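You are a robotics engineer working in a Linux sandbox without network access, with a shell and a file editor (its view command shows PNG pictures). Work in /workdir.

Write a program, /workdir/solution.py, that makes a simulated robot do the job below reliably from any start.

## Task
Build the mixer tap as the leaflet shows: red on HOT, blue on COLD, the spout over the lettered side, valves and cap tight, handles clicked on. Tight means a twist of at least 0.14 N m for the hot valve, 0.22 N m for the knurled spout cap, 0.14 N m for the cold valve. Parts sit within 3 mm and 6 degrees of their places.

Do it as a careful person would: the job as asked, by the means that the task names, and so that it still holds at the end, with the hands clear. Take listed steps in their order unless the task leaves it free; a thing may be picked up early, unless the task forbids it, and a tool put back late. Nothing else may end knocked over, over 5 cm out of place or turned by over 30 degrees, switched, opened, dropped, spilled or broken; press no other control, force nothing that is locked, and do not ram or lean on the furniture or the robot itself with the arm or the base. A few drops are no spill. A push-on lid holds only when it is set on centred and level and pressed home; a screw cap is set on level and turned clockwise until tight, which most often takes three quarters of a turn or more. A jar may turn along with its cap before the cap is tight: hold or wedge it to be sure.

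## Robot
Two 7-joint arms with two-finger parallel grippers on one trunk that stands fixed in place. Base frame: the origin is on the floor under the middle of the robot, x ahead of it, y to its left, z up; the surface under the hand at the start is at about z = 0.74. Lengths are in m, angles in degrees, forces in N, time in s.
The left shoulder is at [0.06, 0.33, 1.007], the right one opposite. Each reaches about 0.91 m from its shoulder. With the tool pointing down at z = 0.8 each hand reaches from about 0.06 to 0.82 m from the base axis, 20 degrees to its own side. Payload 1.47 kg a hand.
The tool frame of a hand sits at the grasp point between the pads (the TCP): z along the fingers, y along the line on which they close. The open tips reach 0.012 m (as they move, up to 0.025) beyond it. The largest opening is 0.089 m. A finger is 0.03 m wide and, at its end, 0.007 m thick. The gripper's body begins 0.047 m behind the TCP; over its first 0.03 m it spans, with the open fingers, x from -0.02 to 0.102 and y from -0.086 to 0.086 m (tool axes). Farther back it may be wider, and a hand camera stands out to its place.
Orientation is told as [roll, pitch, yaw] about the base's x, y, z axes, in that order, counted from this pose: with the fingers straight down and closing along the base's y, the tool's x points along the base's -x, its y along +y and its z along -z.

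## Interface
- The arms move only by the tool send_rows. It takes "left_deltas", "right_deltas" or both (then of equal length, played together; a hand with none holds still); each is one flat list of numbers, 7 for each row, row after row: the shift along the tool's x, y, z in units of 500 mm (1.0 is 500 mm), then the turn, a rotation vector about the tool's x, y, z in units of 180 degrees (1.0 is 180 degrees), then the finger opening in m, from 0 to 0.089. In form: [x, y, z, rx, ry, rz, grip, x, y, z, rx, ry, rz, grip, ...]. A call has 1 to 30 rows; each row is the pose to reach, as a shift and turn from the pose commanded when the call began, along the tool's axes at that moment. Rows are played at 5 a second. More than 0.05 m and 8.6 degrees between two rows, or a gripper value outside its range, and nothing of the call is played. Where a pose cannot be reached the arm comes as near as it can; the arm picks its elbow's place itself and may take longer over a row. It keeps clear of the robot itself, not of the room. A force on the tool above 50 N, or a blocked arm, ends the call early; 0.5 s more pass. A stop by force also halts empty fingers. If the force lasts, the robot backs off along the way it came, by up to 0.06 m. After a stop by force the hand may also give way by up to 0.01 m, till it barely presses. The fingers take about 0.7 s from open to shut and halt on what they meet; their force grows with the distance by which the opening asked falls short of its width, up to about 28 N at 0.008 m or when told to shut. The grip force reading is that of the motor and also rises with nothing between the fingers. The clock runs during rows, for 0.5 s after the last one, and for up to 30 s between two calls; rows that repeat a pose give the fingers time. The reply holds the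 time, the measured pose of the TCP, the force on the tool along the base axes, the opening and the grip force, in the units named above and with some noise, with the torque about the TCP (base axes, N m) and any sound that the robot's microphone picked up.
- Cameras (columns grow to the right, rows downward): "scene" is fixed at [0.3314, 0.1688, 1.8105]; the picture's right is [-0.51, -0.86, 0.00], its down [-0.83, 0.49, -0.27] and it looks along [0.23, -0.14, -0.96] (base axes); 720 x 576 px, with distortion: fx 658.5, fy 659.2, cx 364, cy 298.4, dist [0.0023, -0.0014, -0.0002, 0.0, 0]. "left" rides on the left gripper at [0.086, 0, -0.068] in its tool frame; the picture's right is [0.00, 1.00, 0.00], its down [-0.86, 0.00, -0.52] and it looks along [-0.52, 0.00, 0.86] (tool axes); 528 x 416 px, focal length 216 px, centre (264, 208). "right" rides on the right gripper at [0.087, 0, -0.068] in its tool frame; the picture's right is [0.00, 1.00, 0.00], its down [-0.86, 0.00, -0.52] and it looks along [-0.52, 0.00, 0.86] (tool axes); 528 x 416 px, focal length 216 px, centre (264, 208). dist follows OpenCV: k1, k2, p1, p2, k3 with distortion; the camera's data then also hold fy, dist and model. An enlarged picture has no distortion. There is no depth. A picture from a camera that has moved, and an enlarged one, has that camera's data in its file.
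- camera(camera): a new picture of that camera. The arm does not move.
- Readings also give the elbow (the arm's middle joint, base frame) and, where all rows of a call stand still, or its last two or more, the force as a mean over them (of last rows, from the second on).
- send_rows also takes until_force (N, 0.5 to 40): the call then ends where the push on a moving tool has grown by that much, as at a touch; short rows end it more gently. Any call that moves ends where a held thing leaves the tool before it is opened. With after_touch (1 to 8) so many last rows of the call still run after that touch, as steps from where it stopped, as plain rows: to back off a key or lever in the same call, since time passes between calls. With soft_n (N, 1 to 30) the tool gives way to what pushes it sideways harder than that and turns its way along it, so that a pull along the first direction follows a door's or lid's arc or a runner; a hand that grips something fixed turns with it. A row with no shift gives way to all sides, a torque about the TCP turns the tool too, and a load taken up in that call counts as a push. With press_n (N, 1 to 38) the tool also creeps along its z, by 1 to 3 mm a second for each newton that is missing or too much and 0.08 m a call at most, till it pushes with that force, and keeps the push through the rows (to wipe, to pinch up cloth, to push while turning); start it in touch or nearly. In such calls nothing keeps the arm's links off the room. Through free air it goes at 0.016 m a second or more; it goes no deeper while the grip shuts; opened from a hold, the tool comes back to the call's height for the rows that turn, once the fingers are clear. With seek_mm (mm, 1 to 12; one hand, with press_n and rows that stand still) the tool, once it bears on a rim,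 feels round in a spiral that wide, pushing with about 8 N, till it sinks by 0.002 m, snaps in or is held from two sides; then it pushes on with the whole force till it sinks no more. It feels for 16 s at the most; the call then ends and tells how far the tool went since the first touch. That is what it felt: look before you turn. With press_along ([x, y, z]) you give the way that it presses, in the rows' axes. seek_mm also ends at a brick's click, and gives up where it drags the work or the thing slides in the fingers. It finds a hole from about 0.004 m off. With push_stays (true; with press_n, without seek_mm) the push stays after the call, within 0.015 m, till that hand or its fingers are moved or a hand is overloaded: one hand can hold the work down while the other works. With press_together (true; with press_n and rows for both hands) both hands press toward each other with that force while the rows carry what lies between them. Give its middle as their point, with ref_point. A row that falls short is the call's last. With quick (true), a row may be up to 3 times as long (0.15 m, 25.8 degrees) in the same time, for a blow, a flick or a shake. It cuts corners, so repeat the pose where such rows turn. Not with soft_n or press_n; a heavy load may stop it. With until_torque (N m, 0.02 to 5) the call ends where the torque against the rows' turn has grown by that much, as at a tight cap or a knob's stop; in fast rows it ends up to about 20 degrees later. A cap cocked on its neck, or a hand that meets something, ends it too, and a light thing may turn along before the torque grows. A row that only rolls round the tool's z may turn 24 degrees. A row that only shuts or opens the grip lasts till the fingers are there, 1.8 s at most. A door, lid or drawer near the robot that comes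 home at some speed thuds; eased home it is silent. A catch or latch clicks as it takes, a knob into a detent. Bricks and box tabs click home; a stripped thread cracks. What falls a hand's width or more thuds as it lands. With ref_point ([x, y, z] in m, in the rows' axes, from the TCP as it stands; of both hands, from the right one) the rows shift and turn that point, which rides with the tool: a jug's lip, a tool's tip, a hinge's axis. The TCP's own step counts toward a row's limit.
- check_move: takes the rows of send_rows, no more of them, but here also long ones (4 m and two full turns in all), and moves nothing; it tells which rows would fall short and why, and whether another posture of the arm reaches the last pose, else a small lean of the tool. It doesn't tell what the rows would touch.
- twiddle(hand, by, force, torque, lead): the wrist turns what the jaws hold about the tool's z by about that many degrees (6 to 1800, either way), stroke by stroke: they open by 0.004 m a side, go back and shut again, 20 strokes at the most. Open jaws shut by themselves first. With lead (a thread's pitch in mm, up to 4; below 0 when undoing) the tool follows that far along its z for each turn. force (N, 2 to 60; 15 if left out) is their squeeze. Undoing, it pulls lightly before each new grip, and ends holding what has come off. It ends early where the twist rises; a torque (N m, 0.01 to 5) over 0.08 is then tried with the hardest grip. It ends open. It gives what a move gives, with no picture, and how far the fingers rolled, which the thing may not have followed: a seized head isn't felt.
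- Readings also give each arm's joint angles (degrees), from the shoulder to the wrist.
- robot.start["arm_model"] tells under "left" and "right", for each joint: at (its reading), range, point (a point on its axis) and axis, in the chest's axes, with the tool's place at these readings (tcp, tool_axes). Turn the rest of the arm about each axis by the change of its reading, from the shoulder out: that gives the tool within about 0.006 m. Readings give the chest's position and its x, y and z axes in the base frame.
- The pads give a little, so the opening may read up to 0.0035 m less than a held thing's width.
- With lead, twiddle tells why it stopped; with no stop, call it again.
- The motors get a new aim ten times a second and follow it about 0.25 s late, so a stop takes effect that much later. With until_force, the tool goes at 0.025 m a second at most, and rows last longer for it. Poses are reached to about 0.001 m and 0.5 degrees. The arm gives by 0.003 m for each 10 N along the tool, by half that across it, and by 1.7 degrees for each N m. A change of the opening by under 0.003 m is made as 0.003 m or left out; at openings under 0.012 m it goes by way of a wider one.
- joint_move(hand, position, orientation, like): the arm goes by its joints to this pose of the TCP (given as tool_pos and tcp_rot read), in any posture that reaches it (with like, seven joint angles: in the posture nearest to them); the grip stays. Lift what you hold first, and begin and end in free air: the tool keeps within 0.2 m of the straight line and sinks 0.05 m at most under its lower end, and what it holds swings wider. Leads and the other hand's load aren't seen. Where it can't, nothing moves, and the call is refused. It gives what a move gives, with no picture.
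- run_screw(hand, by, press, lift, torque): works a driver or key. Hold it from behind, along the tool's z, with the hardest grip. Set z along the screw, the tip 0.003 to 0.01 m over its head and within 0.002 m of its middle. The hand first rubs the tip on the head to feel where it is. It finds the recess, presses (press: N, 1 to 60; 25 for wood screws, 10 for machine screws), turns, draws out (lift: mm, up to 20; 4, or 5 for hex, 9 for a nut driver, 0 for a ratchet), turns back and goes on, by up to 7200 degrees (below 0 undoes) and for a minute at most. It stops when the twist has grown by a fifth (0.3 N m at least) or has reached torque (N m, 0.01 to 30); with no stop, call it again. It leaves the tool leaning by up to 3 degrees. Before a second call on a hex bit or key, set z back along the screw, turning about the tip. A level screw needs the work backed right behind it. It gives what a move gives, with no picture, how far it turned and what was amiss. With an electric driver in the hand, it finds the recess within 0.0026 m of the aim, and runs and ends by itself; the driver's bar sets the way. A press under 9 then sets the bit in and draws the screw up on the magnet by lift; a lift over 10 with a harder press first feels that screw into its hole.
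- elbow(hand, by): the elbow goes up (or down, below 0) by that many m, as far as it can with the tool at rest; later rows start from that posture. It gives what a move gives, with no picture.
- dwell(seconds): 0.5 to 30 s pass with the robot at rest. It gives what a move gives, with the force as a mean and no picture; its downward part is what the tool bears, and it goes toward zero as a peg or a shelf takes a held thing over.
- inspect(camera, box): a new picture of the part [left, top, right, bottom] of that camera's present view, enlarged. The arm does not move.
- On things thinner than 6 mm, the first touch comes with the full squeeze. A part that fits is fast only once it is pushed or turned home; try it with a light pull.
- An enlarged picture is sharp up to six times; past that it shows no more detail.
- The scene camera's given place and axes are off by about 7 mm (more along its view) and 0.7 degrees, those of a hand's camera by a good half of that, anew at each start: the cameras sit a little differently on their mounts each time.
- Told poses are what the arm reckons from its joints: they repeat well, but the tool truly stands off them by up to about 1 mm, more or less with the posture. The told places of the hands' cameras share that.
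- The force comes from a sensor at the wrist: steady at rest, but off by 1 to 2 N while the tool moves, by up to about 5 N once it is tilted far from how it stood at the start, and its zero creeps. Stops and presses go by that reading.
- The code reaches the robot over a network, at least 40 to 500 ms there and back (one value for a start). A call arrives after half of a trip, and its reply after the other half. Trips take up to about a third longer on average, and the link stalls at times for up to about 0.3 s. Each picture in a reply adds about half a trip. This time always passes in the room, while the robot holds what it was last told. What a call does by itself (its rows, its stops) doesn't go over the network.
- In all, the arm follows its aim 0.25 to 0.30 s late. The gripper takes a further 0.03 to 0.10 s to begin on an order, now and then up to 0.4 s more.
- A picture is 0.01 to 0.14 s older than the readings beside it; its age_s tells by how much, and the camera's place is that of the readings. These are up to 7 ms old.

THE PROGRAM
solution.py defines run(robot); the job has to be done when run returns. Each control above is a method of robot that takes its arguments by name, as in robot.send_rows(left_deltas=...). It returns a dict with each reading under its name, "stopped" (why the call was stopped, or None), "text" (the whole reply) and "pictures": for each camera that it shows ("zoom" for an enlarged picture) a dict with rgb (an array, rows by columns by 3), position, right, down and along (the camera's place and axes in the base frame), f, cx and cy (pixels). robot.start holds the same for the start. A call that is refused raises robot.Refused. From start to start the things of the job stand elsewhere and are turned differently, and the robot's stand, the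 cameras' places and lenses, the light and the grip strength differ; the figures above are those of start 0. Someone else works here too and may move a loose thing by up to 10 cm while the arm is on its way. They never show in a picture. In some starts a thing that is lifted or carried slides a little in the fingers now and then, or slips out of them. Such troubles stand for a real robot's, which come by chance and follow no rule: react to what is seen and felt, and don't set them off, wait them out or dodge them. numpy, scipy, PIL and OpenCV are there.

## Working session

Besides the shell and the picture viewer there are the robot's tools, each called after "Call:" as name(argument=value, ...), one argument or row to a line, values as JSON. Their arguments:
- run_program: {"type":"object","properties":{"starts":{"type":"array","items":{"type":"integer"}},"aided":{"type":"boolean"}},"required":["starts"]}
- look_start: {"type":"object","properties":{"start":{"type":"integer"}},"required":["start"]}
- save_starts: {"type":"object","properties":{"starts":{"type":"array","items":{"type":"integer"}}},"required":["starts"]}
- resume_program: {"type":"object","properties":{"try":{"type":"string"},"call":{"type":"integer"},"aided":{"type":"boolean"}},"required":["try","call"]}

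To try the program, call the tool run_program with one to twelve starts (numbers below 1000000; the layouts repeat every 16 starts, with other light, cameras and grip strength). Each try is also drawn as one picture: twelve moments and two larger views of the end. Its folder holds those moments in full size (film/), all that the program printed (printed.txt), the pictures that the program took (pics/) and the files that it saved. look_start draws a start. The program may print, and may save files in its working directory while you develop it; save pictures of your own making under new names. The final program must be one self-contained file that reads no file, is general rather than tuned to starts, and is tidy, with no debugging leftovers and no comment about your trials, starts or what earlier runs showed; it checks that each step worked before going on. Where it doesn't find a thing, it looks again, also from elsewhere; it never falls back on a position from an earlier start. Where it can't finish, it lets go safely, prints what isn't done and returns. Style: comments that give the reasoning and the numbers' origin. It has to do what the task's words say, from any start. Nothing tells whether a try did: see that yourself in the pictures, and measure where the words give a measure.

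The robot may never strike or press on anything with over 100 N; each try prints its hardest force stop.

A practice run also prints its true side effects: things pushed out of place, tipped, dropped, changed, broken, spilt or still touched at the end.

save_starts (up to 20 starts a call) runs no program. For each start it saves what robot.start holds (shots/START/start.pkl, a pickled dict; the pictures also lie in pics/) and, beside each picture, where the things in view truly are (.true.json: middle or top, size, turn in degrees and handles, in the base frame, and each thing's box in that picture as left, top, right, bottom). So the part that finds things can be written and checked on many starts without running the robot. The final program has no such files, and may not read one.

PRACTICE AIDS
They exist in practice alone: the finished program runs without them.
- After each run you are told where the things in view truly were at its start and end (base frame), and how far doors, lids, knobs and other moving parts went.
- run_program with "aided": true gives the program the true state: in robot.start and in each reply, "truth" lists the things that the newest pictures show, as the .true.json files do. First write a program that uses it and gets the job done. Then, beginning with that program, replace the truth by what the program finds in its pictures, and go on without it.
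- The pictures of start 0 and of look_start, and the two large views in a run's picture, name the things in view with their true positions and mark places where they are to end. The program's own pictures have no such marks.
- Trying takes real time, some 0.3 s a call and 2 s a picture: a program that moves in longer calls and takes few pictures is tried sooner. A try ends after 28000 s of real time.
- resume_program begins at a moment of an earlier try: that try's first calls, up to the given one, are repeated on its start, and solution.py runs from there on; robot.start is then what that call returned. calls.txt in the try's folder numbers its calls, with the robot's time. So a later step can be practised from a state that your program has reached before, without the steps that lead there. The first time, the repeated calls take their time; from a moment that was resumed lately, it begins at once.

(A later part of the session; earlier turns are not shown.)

```bash
cd /workdir; cat dev/src/c_vision.py dev/src/d_arm.py
```

```text
# -------------------------------------------------------------------- vision

# Priors of a fit, as standard deviations of shifts (mm) and turns (degrees) in x, y, z.
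STANDING = (20, 20, 0.02, 0.02, 0.02, 20)       # rests flat on a known surface
LEANING = (20, 20, 2, 6, 6, 20)                 # rests on it in some other way
FREE = (20, 20, 20, 30, 30, 30)


class View:
    """A hand camera's picture.  Its pose includes the arm's present camera calibration."""

    def __init__(self, picture, arm):
        self.arm, self.rgb = arm, picture['rgb']
        self.focal = float(picture['f'])
        self.centre = np.array([picture['cx'], picture['cy']]) - 0.5    # pixel 0 spans 0 to 1
        self.told = camera_pose(picture)
        self.hand = Body(arm.shape(arm.width), arm.pose)

    @property
    def pose(self):
        return self.told @ self.arm.correction

    def project(self, points):
        """Pixel positions of points, and the size of a pixel there."""
        local = apply(inverse(self.pose), points)
        depth = np.maximum(local[..., 2], 1.0)
        return local[..., :2] * (self.focal / depth)[..., None] + self.centre, depth / self.focal

    def ground(self, pixels, height):
        """Where the rays through these pixels meet a level plane."""
        pixels = np.asarray(pixels, float)
        rays = np.concatenate([(pixels - self.centre) / self.focal,
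                               np.ones_like(pixels[..., :1])], -1) @ self.pose[:3, :3].T
        eye = self.pose[:3, 3]
        return eye + rays * ((height - eye[2]) / np.minimum(rays[..., 2], -1e-3))[..., None]

    def inside(self, pixels, margin=3):
        return ((pixels > margin) & (pixels < np.array(self.rgb.shape[1::-1]) - 1 - margin)).all(-1)

    @lru_cache(maxsize=8)       # a map takes some 2 MB, so only the latest ones are kept
    def tone(self, blur):
        # The square root evens out the contrast of edges in light and in shade.
        return cv2.GaussianBlur(np.sqrt(self.rgb.astype(np.float32)), (0, 0), blur)

    def directions(self, blur):
        """Edge directions as (cos, sin) of twice the angle: length 1 at a clear edge, 0 on
        plain ground.  `blur` (pixels) is how far off an edge still counts."""
        return self._directions(2 ** (round(2 * np.log2(max(blur, 0.7))) / 2))

    @lru_cache(maxsize=24)
    def _directions(self, blur):
        smooth = self.tone(max(0.6, 0.6 * blur))
        gx, gy = (cv2.Sobel(smooth, cv2.CV_32F, *order) / 8 for order in ((1, 0), (0, 1)))
        xx, yy, xy = (cv2.GaussianBlur((a * b).sum(2), (0, 0), 0.6 * blur)
                      for a, b in ((gx, gx), (gy, gy), (gx, gy)))
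        # Grain and the wood's figure set the floor under which a gradient is no edge.
        total = xx + yy + 5 * np.median(xx + yy) + (0.1 / max(1.0, 0.6 * blur)) ** 2
        return np.dstack([(xx - yy) / total, 2 * xy / total])

    @lru_cache(maxsize=16)
    def mask(self, colour):
        """1 where the picture is red, blue or green (teal too).  The bounds keep out wood and brass."""
        r, g, b = np.moveaxis(cv2.GaussianBlur(self.rgb, (0, 0), 0.8).astype(np.float32), 2, 0)
        if colour == 'red':
            found = (r > 1.6 * g + 12) & (r - g > 4 * (g - b))
        elif colour == 'blue':
            found = (b > 1.25 * r + 12) & (b - g > 0.3 * (b - r))
        else:
            found = (g > 1.25 * r + 12) & (b - g < 0.3 * (b - r))
        return found.astype(np.uint8)

    def unhidden(self, points, bodies, near=0.0):
        """Which points have a free line of sight, tested in steps along it from `near` on."""
        eye = self.pose[:3, 3]
        along = np.r_[1:6, 6:20:2, 20:130:5]
        rays = points[:, None] + unit(eye - points)[:, None] * along[along > near][:, None]
        free = np.ones(len(points), bool)
        for body in bodies:
            free &= (body.distance(rays, cap=1.0) > -0.25).all(1)
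        return free

    @cached_property
    def hand_depth(self):
        """For every fourth pixel, how far its ray goes till it is within 1 mm of the gripper."""
        eye = self.pose[:3, 3]
        cells = grid(np.arange(0, self.rgb.shape[0], 4), np.arange(0, self.rgb.shape[1], 4))
        rays = unit(np.c_[(cells[:, ::-1] - self.centre) / self.focal, np.ones(len(cells))])
        rays = rays @ self.pose[:3, :3].T
        depth = np.full(len(cells), 45.0)       # start beyond the camera's own housing
        going = np.ones(len(cells), bool)
        for _ in range(24):                     # each ray strides by its distance to the hand
            room = self.hand.distance(eye + rays[going] * depth[going, None]) - 1
            depth[going] += np.maximum(room, 0)
            going[going] = (room > 0.2) & (depth[going] < 170)
        depth[depth >= 170] = 1e4
        return depth.reshape(-(-self.rgb.shape[0] // 4), -1).astype(np.float32)

    def edges(self, body, others=()):
        """The body's edge points that this view should show, with their tangents."""
        points, tangents = body.shape.outline(apply(inverse(body.pose), self.pose[:3, 3]))
        points, tangents = apply(body.pose, points), tangents @ body.pose[:3, :3].T
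        shown = self.unhidden(points, [body, *others])
        return points[shown], tangents[shown]

    def normals(self, points, tangents):
        along = unit(self.project(points + 0.2 * tangents)[0] - self.project(points)[0])
        return np.stack([-along[..., 1], along[..., 0]], -1)

    def shows(self, points):
        """Which points are in the picture and not behind the gripper."""
        pixels = self.project(points)[0]
        reach = look_up(self.hand_depth, pixels / 4, cv2.INTER_NEAREST, cv2.BORDER_REPLICATE)
        return self.inside(pixels) & (reach > length(points - self.pose[:3, 3]) - 3)


def camera_pose(picture):
    pose = shift(*(np.array(picture['position']) * 1000))
    axes = np.array([picture['right'], picture['down'], picture['along']]).T
    pose[:3, :3] = Rotation.from_matrix(axes).as_matrix()
    return pose


def look_up(image, pixels, how=cv2.INTER_LINEAR, border=cv2.BORDER_CONSTANT):
    flat = pixels.reshape(-1, 2).astype(np.float32)
    padded = np.resize(flat, (len(flat) // 1024 + 1, 1024, 2))     # remap wants a picture
    values = cv2.remap(image, padded, None, how, borderMode=border)
    return values.reshape(-1, *image.shape[2:])[:len(flat)].reshape(pixels.shape[:-1] + image.shape[2:])


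def evidence(body, views, offsets, tolerance, others=()):
    """For each offset of the body: the sum over its edge points of how well the pictures bear
    them out (from -1 to 1), and how many are in view; and the most that a view could show."""
    total, count, expected = np.zeros(len(offsets)), np.zeros(len(offsets)), 1.0
    for view in views:
        points, tangents = view.edges(body, others)
        if not len(points):
            continue
        expected = max(expected, len(points))
        normal = view.normals(points, tangents)
        wanted = np.c_[normal[:, 0] ** 2 - normal[:, 1] ** 2, 2 * normal[:, 0] * normal[:, 1]]
        directions = view.directions(tolerance / view.project(body.middle)[1])
        moved = points + offsets[:, None]
        shown = view.shows(moved)
        found = (look_up(directions, view.project(moved)[0]) * wanted).sum(-1)
        total += (found * shown).sum(1)
        count += shown.sum(1)
    return total, count, expected


def support(body, views, offsets, tolerance, others=()):
    """The mean evidence at each offset: about 0.7 to 0.9 where the body is, under 0.4 elsewhere.
    A few edge points in view are not enough."""
    total, count, expected = evidence(body, views, offsets, tolerance, others)
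    return total / np.maximum(count, min(0.6 * expected, 60))


def tint(body, views, others=()):
    """The share of a coloured part's coloured surface that shows its colour."""
    skin = body.shape.skin
    if body.name == 'valve':
        skin = skin[np.hypot(skin[:, 0], skin[:, 1]) > 12]
    points = apply(body.pose, body.shape.middle + 0.8 * (skin - body.shape.middle))
    values = []
    for view in views:
        shown = view.shows(points) & view.unhidden(points, others)
        values.extend(look_up(view.mask(body.colour), view.project(points[shown])[0]))
    return np.mean(values) if values else 0.0


def match_edges(view, points, tangents, reach):
    """For each point the best edge within `reach` mm across its tangent: how far off it lies
    (mm), how that changes as the point moves, how far it is to be trusted, and a pixel's size."""
    pixels, size = view.project(points)
    normal = view.normals(points, tangents)
    span = max(reach / np.median(size), 2.0)
    offsets = steps(span + 1, 0.5)
    profile = look_up(view.tone(1.0), pixels[:, None] + normal[:, None] * offsets[:, None],
                      cv2.INTER_CUBIC, cv2.BORDER_REPLICATE)
    slope = length(profile[:, 2:] - profile[:, :-2])
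    before, here, after = slope[:, :-2], slope[:, 1:-1], slope[:, 2:]
    worth = here * (here > before) * (here >= after) * np.exp(-1.5 * (offsets[2:-2] / span) ** 2)
    best = np.arange(len(points)), worth.argmax(1)
    bend = np.minimum(before[best] - 2 * here[best] + after[best], -1e-6)
    off = offsets[2:-2][best[1]] + np.clip(0.25 * (before[best] - after[best]) / bend, -0.5, 0.5)
    across = np.c_[normal, -(normal * (pixels - view.centre)).sum(1) / view.focal]
    trust = np.minimum(here[best] / 0.6, 1) * (worth[best] > 0.12)
    return off * size, across @ view.pose[:3, :3].T, trust, size


def merit(body, views, others=()):
    """How well a fitted body matches the pictures: 0.55 to 0.85 if it is the right one, 0.3 on
    other things.  Half is for edges that run the right way, half for their lying just there."""
    close = [np.zeros(1)]
    for view in views:
        points, tangents = view.edges(body, others)
        shown = view.shows(points)
        if shown.sum() >= 6:
            off, _, trust, size = match_edges(view, points[shown], tangents[shown], 1.5)
            close.append(trust * np.exp(-(off / (0.3 + 0.5 * size)) ** 2))
    close = np.concatenate(close)
    return (support(body, views, HERE, 0.9, others)[0] + close.sum() / max(len(close), 40)) / 2


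def fit(body, views, reaches, prior, others=(), frame=np.eye(4), calibrate=None):
    """Move the body onto the edges in the views, by robust least squares over shrinking
    `reaches`.  `prior` is along the axes of `frame`.  With `calibrate`, the mounting of that
    arm's camera is solved for too."""
    body = body.at(body.pose)
    # The cameras sit off by some 4 mm (more along their view) and 0.4 degrees.
    spread = np.r_[prior, (5, 5, 9, 0.5, 0.5, 0.5) if calibrate else [1e-6] * 6]
    moved = np.zeros(12)
    for reach in reaches:
        pivot = shift(*body.middle) @ axes_of(frame)
        rows, offs, weights = [np.zeros((0, 12))], [[]], [[]]
        for view in views:
            points, tangents = view.edges(body, others)
            shown = view.shows(points)
            if shown.sum() < 6:
                continue
            off, across, trust, size = match_edges(view, points[shown], tangents[shown], reach)
            columns = []
            for base, sign in ((pivot, 1), (view.pose, -1)):
                local, push = apply(inverse(base), points[shown]), sign * across @ base[:3, :3]
                columns += [push, np.radians(np.cross(local, push))]
            rows.append(np.hstack(columns))
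            offs.append(off)
            # Neighbouring points share their errors, so each counts for less than its 0.3 pixels.
            weights.append(trust / np.maximum(1.4 * size, 0.2) ** 2)
        rows, offs, weights = np.vstack(rows), np.concatenate(offs), np.concatenate(weights)
        step = np.zeros(12)
        for scale in (reach, reach / 2, reach / 4, reach / 4):
            robust = weights / (1 + ((rows @ step - offs) / scale) ** 2)
            step = np.linalg.solve(rows.T @ (rows * robust[:, None]) + np.diag(spread ** -2.0),
                                   rows.T @ (robust * offs) - moved / spread ** 2)
        moved += step
        body.pose = pivot @ shift(*step[:3]) @ turn(*step[3:6]) @ inverse(pivot) @ body.pose
        if calibrate:
            calibrate.correction = calibrate.correction @ shift(*step[6:9]) @ turn(*step[9:])
    return body


# ---------------------------------------------------------------------- arms

DOWN = np.diag([-1.0, 1.0, -1.0, 1.0])      # the tool's axes at roll, pitch and yaw 0
OPEN = 89.0
SHUT = 0.0
GIVE = np.array([0.15, 0.15, 0.3])          # mm for each N, with the tool upright


def tool_pose(position, yaw, lean=(0.0, 0.0)):
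    """The tool at a yaw, then leant by a level rotation vector."""
    return shift(*position) @ turn(*lean) @ turn(z=yaw) @ DOWN


def yaw_and_lean(pose):
    lean = swing(-UP, pose[:3, 2])
    return bearing(-(lean.T @ pose)[:3, 0]), turn_of(lean)[:2]


class Arm:
    def __init__(self, robot, side):
        self.robot, self.side = robot, side
        self.sign = 1 if side == 'left' else -1
        model, chest = robot.start['arm_model'][side], robot.start['chest position']
        self.shoulder = (np.array(model['point'][1]) + chest) * 1000
        self.reply = robot.start
        self.grip = OPEN
        self.picture = robot.start['pictures'][side]
        self.mount = inverse(self.pose) @ camera_pose(self.picture)
        self.correction, self.calibrated = np.eye(4), False
        self.shapes = {}
        self.first = View(self.picture, self)
        self.heard = ''

    def read(self, name):
        return np.array(self.reply[f'{self.side}_{name}'])

    @property
    def pose(self):
        pose = shift(*(self.read('tool_pos') * 1000))
        pose[:3, :3] = Rotation.from_euler('xyz', self.read('tcp_rot'), degrees=True).as_matrix()
        return pose @ DOWN

    @property
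    def width(self):
        return float(self.read('gripper_width')) * 1000

    def shape(self, width):
        width = int(round(width))
        if width not in self.shapes:
            self.shapes[width] = hand_shape(width, self.mount)
        return self.shapes[width]

    def posture(self, pose):
        """With the elbow up: the reach to spare (mm), the wrist's bend, and the last joint's
        angle from the middle of its range.  From the arm's model: upper arm 298, forearm 351,
        then 76 across and 247 along the tool."""
        axis = pose[:3, 2]
        out = pose[:3, 3] - 247 * axis - self.shoulder
        out = out - 76 * unit(out - axis * (out @ axis))
        span = length(out)
        dip = np.arccos(np.clip((351 ** 2 + span ** 2 - 298 ** 2) / (2 * 351 * span), -1, 1))
        dip += np.radians(13)       # the forearm is cranked by 77 mm in 343
        under = unit(unit(out) * unit(out)[2] - UP)
        forearm = unit(out) * np.cos(dip) + under * np.sin(dip)
        # A tool that points higher than the forearm is reached only by way of a straight wrist.
        over = max(between(axis, under * np.cos(dip) - unit(out) * np.sin(dip)) - 90, 0)
        return 649 - span, between(forearm, axis) - 2 * over, bearing(forearm @ pose[:3, :3])

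    def ease(self, pose):
        """How comfortably the arm takes this pose: below 0 it can't, 1 is as good as any.  It
        must be neither stretched nor folded, nor its wrist straight or wound to its end."""
        spare, bend, roll = self.posture(pose)
        return min((spare - 3) / 40, (410 - spare) / 50, (bend - 15) / 20, (160 - abs(roll)) / 35, 1.0)

    def send(self, poses, grips=None, **options):
        """Play rows through these poses, 30 to a call; returns why it stopped, if it did.
        Rows are reckoned from the measured pose, which makes up for the arm's lag."""
        grips = grips or [self.grip] * len(poses)
        for first in range(0, len(poses), 30):
            back, rows = inverse(self.pose), []
            for pose, self.grip in zip(poses[first:first + 30], grips[first:]):
                step = back @ pose
                rows += [*(step[:3, 3] / 500), *(turn_of(step) / 180), self.grip / 1000]
            self.reply = self.robot.send_rows(
                **{f'{self.side}_deltas': [float(value) for value in rows]}, **options)
            self.heard += str(self.reply.get('heard') or '')
            if self.reply['stopped']:
                return self.reply['stopped']
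        return None

    def way(self, start, goal, stride=35.0):
        """Poses along the straight way to the goal.  The yaw goes the way round on which the
        camera never points at the shoulder, for there the last joint meets its end."""
        ends = []
        for pose in (start, goal):
            yaw, lean = yaw_and_lean(pose)
            nominal = bearing(pose[:3, 3] - self.shoulder) + 180 * self.sign + self.posture(pose)[2]
            ends.append(np.r_[pose[:3, 3], nominal + wrapped(yaw - nominal), lean])
        change = ends[1] - ends[0]
        # Rows may differ by 50 mm and 8.6 degrees; the first also makes up a tracking error.
        count = int(max(length(change[:3]) / stride, length(change[3:]) / 7.5)) + 1
        return [tool_pose(v[:3], v[3], v[4:]) for v in np.linspace(*ends, count + 1)[1:]]

    def error(self, goal):
        step = inverse(self.pose) @ goal
        return length(step[:3, 3]), length(turn_of(step))

    def through(self, goals, stride):
        poses = [self.pose]
        for goal in goals:
            if length((goal - poses[-1])[:3]).max() > 0.002:
                poses += self.way(poses[-1], goal, stride)
        return poses[1:] + poses[-1:]

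    def move(self, *goals, stride=40.0):
        """Go through the goals in straight lines."""
        for ahead in (goals, goals[-1:]):
            stopped = self.send(self.through(ahead, stride))
            miss, twist = self.error(goals[-1])
            if stopped or miss > 40 or twist > 10:
                break
            if miss < 6 and twist < 3:
                return
        raise Trouble(f'the {self.side} arm {stopped or "fell short"}')

    def feel(self, *goals, force=5.0):
        """Go slowly through the goals till something pushes back; returns the mm still to go."""
        self.send(self.through(goals, 4.5), until_force=force)
        return self.error(goals[-1])[0]

    def ease_off(self, rest):
        """Take the load off the tool, which gives 0.3 mm for each N along it and half that across.
        `rest` is what the force read in free air."""
        self.send([shift(*((self.read('wrist_force') - rest) * GIVE)) @ self.pose] * 3)

    def push(self, most, rest):
        """Push down in steps of some 6 N till something snaps in or `most` N are reached.  Left
        to itself the arm would push sideways too, so each step yields to that."""
        self.heard = ''
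        for _ in range(20):
            load = self.read('wrist_force') - rest
            if 'snap' in self.heard or load[2] > most - 1:
                break
            change = np.r_[load[:2], -min(most - load[2], 6.5)]
            if self.send([shift(*(change * GIVE)) @ self.pose] * 3):
                break
        self.ease_off(rest)

    def set_grip(self, width):
        self.grip = float(np.clip(width, SHUT, OPEN))
        self.send([self.pose] * 2)

    @property
    def twisted(self):
        """Rows let the elbow wander.  With it up, the third joint is near 0; far from there
        the first three joints soon meet their ends."""
        return abs(self.read('joint angles')[2]) > 70

    def untwist(self, goal):
        """Go by the joints to an upright pose in free air, with the elbow up."""
        azimuth = bearing(goal[:3, 3] - self.shoulder)
        like = [-self.sign * azimuth, 10, 0, 100, 0, 80, self.sign * self.posture(goal)[2]]
        angles = Rotation.from_matrix((goal @ DOWN)[:3, :3]).as_euler('xyz', degrees=True)
        self.reply = self.robot.joint_move(hand=self.side, position=(goal[:3, 3] / 1000).tolist(),
                                           orientation=angles.tolist(), like=[float(a) for a in like])

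    def aim(self, point, yaw, distance, slant=None):
        """The tool pose from which the camera looks straight at a point, `slant` degrees off
        the vertical; left out, the tool stays upright."""
        pose = tool_pose((0, 0, 0), yaw)
        if slant is not None:
            pose = pose @ turn(y=between(self.mount[:3, 2], UP) - slant)
        return shift(*(point - apply(pose @ self.mount, distance * UP))) @ pose

    def view(self, points=None):
        """A picture enlarged to hold the points; the sharpest it gets is 6 times."""
        size = np.array(self.picture['rgb'].shape[1::-1], float)
        low, high = np.zeros(2), size
        if points is not None:
            local = apply(inverse(self.pose @ self.mount @ self.correction), points)
            pixels = local[:, :2] / np.maximum(local[:, 2:], 1) * self.picture['f']
            pixels = np.clip(pixels + (self.picture['cx'], self.picture['cy']), 0, size)
            box = size * np.clip((np.ptp(pixels, axis=0) / size).max(), 1 / 6, 1)
            low = np.clip((pixels.min(0) + pixels.max(0) - box) / 2, 0, size - box)
            high = low + box
        reply = self.robot.inspect(camera=self.side, box=[int(round(v)) for v in (*low, *high)])
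        return View(reply['pictures']['zoom'], self)
```

```bash
cd /workdir; cat dev/src/e_plan.py; sed -n 1,230p dev/src/f_bench.py
```

```text
# ------------------------------------------------------------------ planning

# Where the pads take a part: its width there, and from where to where along its axis.
WAIST = {'base ring': (52, 0, 9), 'glide ring': (38, 0, 9), 'shroud': (41, 8, 30),
         'cap': (38, 1, 17), 'spout': (18, -12, 12), 'handle': (57, 14, 22), 'valve': (26, 17, 33)}
# The turn about its axis after which a part looks the same; the others are round.
PERIOD = {'valve': 60, 'handle': 90, 'spout': 360}
# Held by its barrel the spout swings nose down, so the pads take the bend of its neck, where it
# balances.  This is the tool's pose there; the camera is on the barrel's side.
NECK = shift(36, 0, 36) @ DOWN
# Fallen on its side it is taken by the rising stretch of the neck, the axis of this frame.
RISER = shift(54, 0, 41) @ turn(y=46.6)


class Hold:
    """A way to grip a part: the tool's pose in the part's frame, the width between the pads,
    and the opening with which they come down.  A makeshift hold will do to move the part."""

    def __init__(self, pose, width, spare, makeshift=False):
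        self.pose, self.width, self.opening = pose, width, width + 2 * spare
        self.makeshift = makeshift or abs(pose[2, 1]) > 0.9     # or the pads are on its ends


def space_at(points, others, cap=30.0):
    """The distance of each point from the table and from the bodies."""
    return np.min([points[..., 2] - TABLE, *(body.distance(points, cap) for body in others)], axis=0)


def hold_for(part, axes, width, span, spare, lowest, others):
    """The hold with these tool axes that has most of the span between the pads.  The finger
    tips keep 2 mm off all that is near, and stay above the height `lowest` on the part."""
    across, deep = grid(steps(12, 2), np.arange(-3.5, 24)).T        # the span's middle on the pad
    origins = span.mean(0) - np.c_[across, 0 * deep, tip_reach(width) - deep] @ axes[:3, :3].T
    sides = np.array([0, spare, spare + 7]) + width / 2
    tips = grid(steps(15, 7.5), np.r_[sides, -sides], [tip_reach(width)]) @ axes[:3, :3].T
    # Seen along the closing line, the span is a stroke that crosses the pad.
    stroke = np.linspace(-0.5, 0.5, 17)[:, None] * ((span[1] - span[0]) @ axes[:3, :3])
    inside = (np.abs(across + stroke[:, :1]) < 14.5) & (deep - stroke[:, 2:] > 1)
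    worth = inside.mean(0) - 0.012 * np.abs(across) - 0.004 * np.abs(deep - 9)
    usable = (worth > 0.3) & (origins[:, 2] + tips[:, 2].min() > lowest)
    origins, worth = origins[usable], worth[usable]
    points = apply(part.pose, origins[:, None] + tips)
    worth += 0.06 * np.minimum(space_at(points + 4 * UP, others, 6.0).min(1), 5.0)
    worth[space_at(points, others, 6.0).min(1) < 1.7] = 0
    if worth.any():
        return Hold(shift(*origins[worth.argmax()]) @ axes, width, spare)
    return None


def holds(part, lean, spare, stood, others):
    """Holds with the pads beside the part's axis, on a line that slopes by 38 degrees at most,
    and the tool leant about that line.  `stood` says that the part is to be set on its foot."""
    width, *span = WAIST[part.name]
    if part.name == 'spout' and part.tilt < 30:
        # Tipped, or under a leaning hand, its barrel is near the fingers' way, so they open wider.
        spare *= 2 if lean or part.tilt > 5 else 1
        return [Hold(NECK @ turn(y=lean) @ turn(z=side), width, spare, side > 0) for side in (0, 180)]
    axis, up = RISER if part.name == 'spout' else np.eye(4), part.pose[2, :3]
    span, lowest = apply(axis, np.outer(span, UP)), 1.7 if stood else -np.inf
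    spins = [(spin, width) for spin in bearing(up @ axis[:3, :3]) + np.arange(0, 360, 15)]
    if part.name in ('valve', 'handle'):
        spins = [(spin, width) for spin in range(0, 360, PERIOD[part.name])]
    if part.name == 'valve' and part.tilt < 30:
        lowest = 16.0       # its thread sinks 13 mm into the seat
    elif part.name == 'valve':
        spins += [(spin + 30, 30) for spin, _ in spins]     # half way between, the pads read 30
    ways = [((axis @ turn(z=spin))[:3, 1], width, span) for spin, width in spins]
    if part.name == 'handle' and part.tilt > 30:
        # Fallen, it lies on two balls, and the pads take it by the outsides of the other two.
        for spin in (45, 135, 225, 315):
            pair = max(apply(turn(z=spin), [(16, 0, 18.2), (-16, 0, 18.2)]), key=lambda ball: ball @ up)
            ways.append((turn(z=spin)[:3, 1], 43.7, np.array([pair, pair])))
    ways = [(frame_of(line, up), width, span) for line, width, span in ways if abs(line @ up) < 0.62]
    if not stood and abs(part.tilt - 90) < 30 and part.name != 'spout':
        # Hemmed in at its sides, it may still be taken by its two ends.
        hub = part.shape.middle * UP
        ways += [(frame_of(sign * UP, up), 2 * hub[2], np.array([hub, hub])) for sign in (1, -1)]
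    others = [body for body in others if body.distance(part.middle[None], 90.0) < 90]
    found = (hold_for(part, frame @ turn(y=lean) @ DOWN, width, span, spare, lowest, others)
             for frame, width, span in ways)
    return [hold for hold in found if hold]


def backed(tool, by):
    """The tool drawn back off a part: straight up, or along the fingers if one is the higher."""
    return shift(z=by) @ tool if abs(tool[2, 1]) < 0.1 else tool @ shift(z=-by)


def room(arm, tool, widths, others):
    """How well the hand fits at a pose: 0 is no more than just, 1 is ample.  The finger tips
    are meant to come near the floor, so the wider margin is asked of a hand raised by 6 mm."""
    ease = arm.ease(tool), arm.ease(backed(tool, 35)) + 0.05
    if min(ease) < 0:
        return min(ease)
    low = min(gap(Body(arm.shape(width), tool), others) for width in widths)
    if low < 0.8:
        return (low - 0.8) / 10
    raised = gap(Body(arm.shape(max(widths)), shift(z=6) @ tool), others)
    return min(*ease, (low - 0.8) / 0.8, (raised - 0.8) / 6.5, 1.0)


def route(arm, goal, others, held=None):
    """The lowest way up, across and down to the goal on which the hand and its load stay
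    clear; failing that, one by way of the free air in front of the shoulder."""
    start, hand = arm.pose, arm.shape(max(arm.width, arm.grip))

    def clearance(pose):
        least = gap(Body(hand, pose), others)
        return min(least, gap(held.at(pose @ inverse(start) @ held.pose), others)) if held else least

    ends = [(end, clearance(end)) for end in (start, goal)]

    def clear(pose):
        # 22 mm allows for a part that slips; less will do only near the ends of the way.
        wanted = min(22, *(room - 2 + 0.3 * length(pose[:3, 3] - end[:3, 3]) for end, room in ends))
        return clearance(pose) > wanted

    out = unit((start[:3, 3] + goal[:3, 3] - 2 * arm.shoulder) * (1, 1, 0))
    for (detour, most), rise in itertools.product(((False, 220), (True, 220), (True, 20)),
                                                  (0, 15, 30, 50, 75, 100, 130, 170, 220)):
        level = min(start[2, 3], goal[2, 3]) + rise
        corners = [shift(z=np.clip(level - pose[2, 3], 0, most)) @ pose for pose in (start, goal)]
        if detour:
            corners.insert(1, tool_pose(np.r_[(arm.shoulder + 470 * out)[:2], level], bearing(out) + 180))
        poses = [p for a, b in zip(corners, corners[1:]) for p in arm.way(a, b, 15)]
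        least = min(0.05, arm.ease(start), arm.ease(goal)) - 0.05
        if all(arm.ease(pose) > least for pose in poses) and all(map(clear, poses[::-1])):
            return corners + [goal]
    raise Trouble(f'no free way for the {arm.side} arm')

# ------------------------------------------------------------- finding things

SURE = 0.42     # a merit from which a fit is believed
# The tilts at which the parts lie, if not upright: a valve on a flat, perhaps tipped onto its
# thread, and the spout tipped onto its nozzle.
LAID = {'valve': (90, 77), 'spout': (0, 11.3)}
# The spins at which the chrome parts lie on their sides; the spout's nozzle is the thinner end.
ON_SIDE = {'cap': (0,), 'shroud': (0,), 'spout': (86, -86)}
ALONG, ACROSS = np.arange(210, 860, 8), np.arange(-470, 710, 8)     # the table within reach


def surround(body, margin=8.0):
    """The corners of a box round the body."""
    skin = body.shape.skin
    return apply(body.pose, grid(*zip(skin.min(0) - margin, skin.max(0) + margin)))


def square(half, step):
    return grid(steps(half, step), steps(half, step), [0])


def votes(body, views, offsets, tolerance, others=()):
    """Every edge point in view counts for or against, so a body gains nothing by being hidden."""
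    total, count, _ = evidence(body, views, offsets, tolerance, others)
    return total - 0.3 * count


def ranked(bodies, views, offsets, tolerance, others=()):
    """Each of these bodies at the best of these offsets, the likeliest first."""
    found = []
    for body in bodies:
        scores = votes(body, views, offsets, tolerance, others)
        found.append((scores.max(), body.at(shift(*offsets[scores.argmax()]) @ body.pose)))
    return [body for _, body in sorted(found, key=lambda entry: -entry[0])]


def search(bodies, views, offsets, tolerance, others=()):
    return ranked(bodies, views, offsets, tolerance, others)[0]


def spun(body, doubt=6):
    """The body in the turns about its axis that the cameras can tell apart; the spout only in
    those within `doubt` of its present one."""
    spins = steps(doubt, 2) if body.name == 'spout' else np.arange(0, PERIOD.get(body.name, 1), 10)
    return [body.at(body.pose @ turn(z=spin)) for spin in spins]


def resting(kind, place, yaw, tilt, spin):
    """A part with its hub over a place and its lowest point level with it."""
    shape = SHAPES[kind[0]]
    pose = turn(z=yaw) @ turn(y=tilt) @ turn(z=spin) @ shift(z=-shape.middle[2])
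    return Body(shape, shift(*(place - apply(pose, shape.skin)[:, 2].min() * UP)) @ pose, *kind)


def blobs(view, colour, height):
    """Where the patches of a colour lie on a level plane, if they are 40 mm2 or more."""
    _, _, stats, middles = cv2.connectedComponentsWithStats(view.mask(colour))
    places = view.ground(middles[1:], height)
    return places[stats[1:, cv2.CC_STAT_AREA] * view.project(places)[1] ** 2 > 40]


def showing(views, point, count=4):
    """The sharpest views of a point.  With pixels over 1.4 mm any pattern passes for a part."""
    views = [view for view in views
             if view.project(point)[1] < 1.4 and view.shows(point + square(15, 15)).all()]
    return sorted(views, key=lambda view: view.project(point)[1])[:count]


def clutter(views, places, others):
    """How much each place looks like a small thing: edges that run in all directions.  Bare
    wood and the straight rim of a tray give less than 0.1."""
    total, count = np.zeros(len(places)), np.zeros(len(places))
    for view in views:
        shown = view.shows(places)
        shown[shown] = view.unhidden(places[shown], others)
        if shown.any():
            pixels, size = view.project(places[shown])
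            edges, spread = view.directions(1.5 / np.median(size)), 13 / np.median(size)
            mixed = (cv2.GaussianBlur(length(edges), (0, 0), spread)
                     - length(cv2.GaussianBlur(edges, (0, 0), spread)))
            mixed[cv2.GaussianBlur(np.float32(view.mask('green')), (0, 0), spread) > 0.2] = 0   # no part is
            total[shown] += look_up(mixed, pixels) / size
            count[shown] += 1 / size
    return total / np.maximum(count, 1e-6)


def find_deck(views, shape):
    """The deck or None, from a red and a blue patch that lie as far apart as its two labels."""
    guesses = []
    for view in views:
        for red, blue in itertools.product(*(blobs(view, c, TABLE + LABEL[c][2]) for c in LABEL)):
            if abs(length(blue - red) - length(LABEL['blue'] - LABEL['red'])) < 12:
                pose = shift(*red) @ turn(z=bearing(blue - red)) @ shift(*-LABEL['red'])
                guess = Body(shape, pose, 'deck')
                guesses.append((support(guess, [view], HERE, 2.5)[0], guess))
    score, deck = max(guesses, key=lambda guess: guess[0], default=(0, None))
    return deck if score > 0.35 else None


def find_large(name, views, middle, half, yaws):
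    """A tray or the leaflet, by its outline.  Other straight edges can mislead a coarse search,
    so its 20 best places are each searched finely."""
    turned = [Body(SHAPES[name], shift(*middle, TABLE) @ turn(z=yaw), name) for yaw in yaws]
    offsets, guesses = square(half, 14), []
    scores = np.array([support(body, views, offsets, 8) for body in turned])
    for _ in range(20):
        which, where = np.unravel_index(scores.argmax(), scores.shape)
        scores[:, length(offsets - offsets[where]) < 25] = -1
        pose = shift(*offsets[where]) @ turned[which].pose
        near = [turned[0].at(pose @ turn(z=yaw)) for yaw in steps(4, 2)]
        guesses.append(search(near, views, square(12, 4), 3))
    body = fit(max(guesses, key=lambda body: support(body, views, HERE, 2.5)[0]), views, (6, 4, 3), STANDING)
    if support(body, views, HERE, 2)[0] < 0.4:
        raise Trouble(f'the {name} is not to be seen')
    return body


def as_laid(kind, views, place, others):
    """A part's best fit, as it would lie on level ground within 20 mm of a place, and its merit."""
    name, colour = kind
    if colour and not any((length(blobs(view, colour, place[2] + 20) - place - 20 * UP) < 40).any()
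                          for view in views):
        return 0.0, None
    found = []
    for tilt in LAID.get(name, (0,)):
        yaws = np.arange(0, 360 if tilt else PERIOD.get(name, 1), 15)
        ways = [resting(kind, place, yaw, tilt, 30 * (name == 'valve')) for yaw in yaws]
        body = search(ways, views, square(21, 3), 2.5, others)
        if len(ways) > 1:
            pivot = shift(*body.hub)
            ways = [body.at(pivot @ turn(z=yaw) @ inverse(pivot) @ body.pose) for yaw in steps(18, 3)]
            body = search(ways, views, square(3, 1.5), 1.8, others)
        body = fit(body, views, (3, 2, 1.5, 1.2), LEANING if tilt else STANDING, others)
        if not colour or tint(body, views, others) > 0.3:
            # A colour is a further proof.  So is the spout's neck, for its barrel is like other parts.
            found.append((merit(body, views, others) + 0.1 * bool(colour or name == 'spout'), body))
    return max(found, key=lambda guess: guess[0], default=(0.0, None))


def credit(body, views, others):
    """The merit of a free fit, allowing for what else speaks for it or against it."""
    # A few edges in one picture match by chance, so two pictures have to show a fair share of it.
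    shares = [view.shows(view.edges(body, others)[0]).sum() / len(view.edges(body)[0]) for view in views]
    if sorted(shares)[-2] < 0.3 or body.colour and tint(body, views, others) < 0.3:
        return 0.0
    # A part neither floats nor sinks in, and the leaflet is too steep to lie on.
    astray = abs(gap(body, [other for other in others if other.name != 'leaflet']))
    # An upright base ring has the edges of one upside down, and a chamfer besides.  Lying on their
    # sides the spout and the cap mirror the table, which dims their outlines.
    allowance = {'base ring': -0.06 * (body.tilt > 90), 'spout': 0.05 * (60 < body.tilt < 120),
                 'cap': 0.05 * (60 < body.tilt < 120)}.get(body.name, 0)
    return merit(body, views, others) + allowance - 0.015 * (max(astray - 2, 0) + max(astray - 4, 0))


def on_side(kind, views, place, others):
    """Rough fits of a chrome part that lies on its side on level ground near a place.  So it
    mirrors the table, which misleads a coarse search."""
    ways = [resting(kind, HERE[0], yaw, 90, spin) for spin in ON_SIDE.get(kind[0], ()) for yaw in range(0, 360, 10)]
    ways = [way.at(shift(*(place - way.middle * (1, 1, 0))) @ way.pose) for way in ways]
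    if kind[0] != 'spout':
        return ranked(ways, views, square(36, 2), 1.5, others)[:3]
    return [fit(body, views, (4, 3, 2), LEANING, others) for body in ranked(ways, views, square(80, 4), 2.5, others)[:4]]


def as_fallen(kind, views, spots, others):
    """Rough fits of a part in any attitude, with its hub at any of the spots.  A coarse search, by
    colour if it has one, gives six places, and a fine search the eight best attitudes at each."""
    name, colour = kind
    shape, centre = SHAPES['barrel' if name == 'spout' else name], spots.mean(0)
    tilts = np.arange(0, 91 if name == 'glide ring' else 181, 18)    # that ring has no top side
    ways = [turn(z=yaw) @ turn(y=tilt) @ turn(z=spin) @ shift(*-shape.middle) for tilt in tilts
            for yaw in np.linspace(0, 360, int(20 * np.sin(np.radians(tilt))) + 1, endpoint=False)
            for spin in np.arange(0, PERIOD[name] if colour else 1, 22.5)]
    if colour:
        patches = (cv2.GaussianBlur(np.float32(view.mask(colour)), (0, 0), 8 / view.project(centre)[1])
                   for view in views)
        scores = sum(look_up(patch, view.project(spots)[0]) for patch, view in zip(patches, views))
    else:
        scores = np.max([votes(Body(shape, shift(*centre) @ way), views, spots - centre, 4.5)
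                         for way in ways], axis=0)
    for _ in range(6):
        spot = spots[scores.argmax()]
        scores[length(spots - spot) < 15] = -np.inf
        bodies = [Body(shape, shift(*spot) @ way, *kind) for way in ways]
        for body in ranked(bodies, views, grid(*[steps(7, 3.5)] * 3), 2.5)[:8]:
            if name == 'spout':
                # The barrel is found first, then the way that the neck points.
                pose = fit(body, views, (4, 3, 2, 1.5), FREE, others).pose
                bodies = [Body(SHAPES[name], pose @ turn(z=spin), *kind) for spin in range(0, 360, 8)]
                body = search(bodies, views, HERE, 3.5, others)
            yield body


# --------------------------------------------------------------------- bench

class Bench:
    """The two arms, and what is known to be on the table."""

    def __init__(self, robot):
        self.robot = robot
        self.left, self.right = Arm(robot, 'left'), Arm(robot, 'right')
        self.deck = None
        self.fixtures = []      # trays and the leaflet
        self.holders = []       # the trays' collars and pegs
        self.loose = []         # parts that are not on the deck yet
        self.fitted = {}        # for each step done its part, with a pose in the deck's frame
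        self.spots = grid(ALONG, ACROSS, [TABLE])
        self.busy = self.usual_clutter = np.zeros(len(self.spots))      # now, and without the parts

    def others(self, *but):
        return [body for body in (self.deck, *self.fixtures, *self.holders, *self.loose)
                if body and body not in but]

    def floor(self, points):
        """The height of the table, tray or deck under points."""
        heights = np.full(np.shape(points)[:-1], TABLE)
        for body in (*self.fixtures, self.deck):
            if body.name in FLOORS:
                *half, height = FLOORS[body.name]
                heights[(np.abs(apply(inverse(body.pose), points)[..., :2]) < half).all(-1)] += height
        return heights

    def site(self, fitting, height=0.0):
        return self.deck.pose @ shift(*FITTING[fitting], height)

    def mount(self, step, part):
        """From now on the part counts as a piece of the deck; with None, that of the step doesn't."""
        self.fitted.pop(step, None)
        if part:
```

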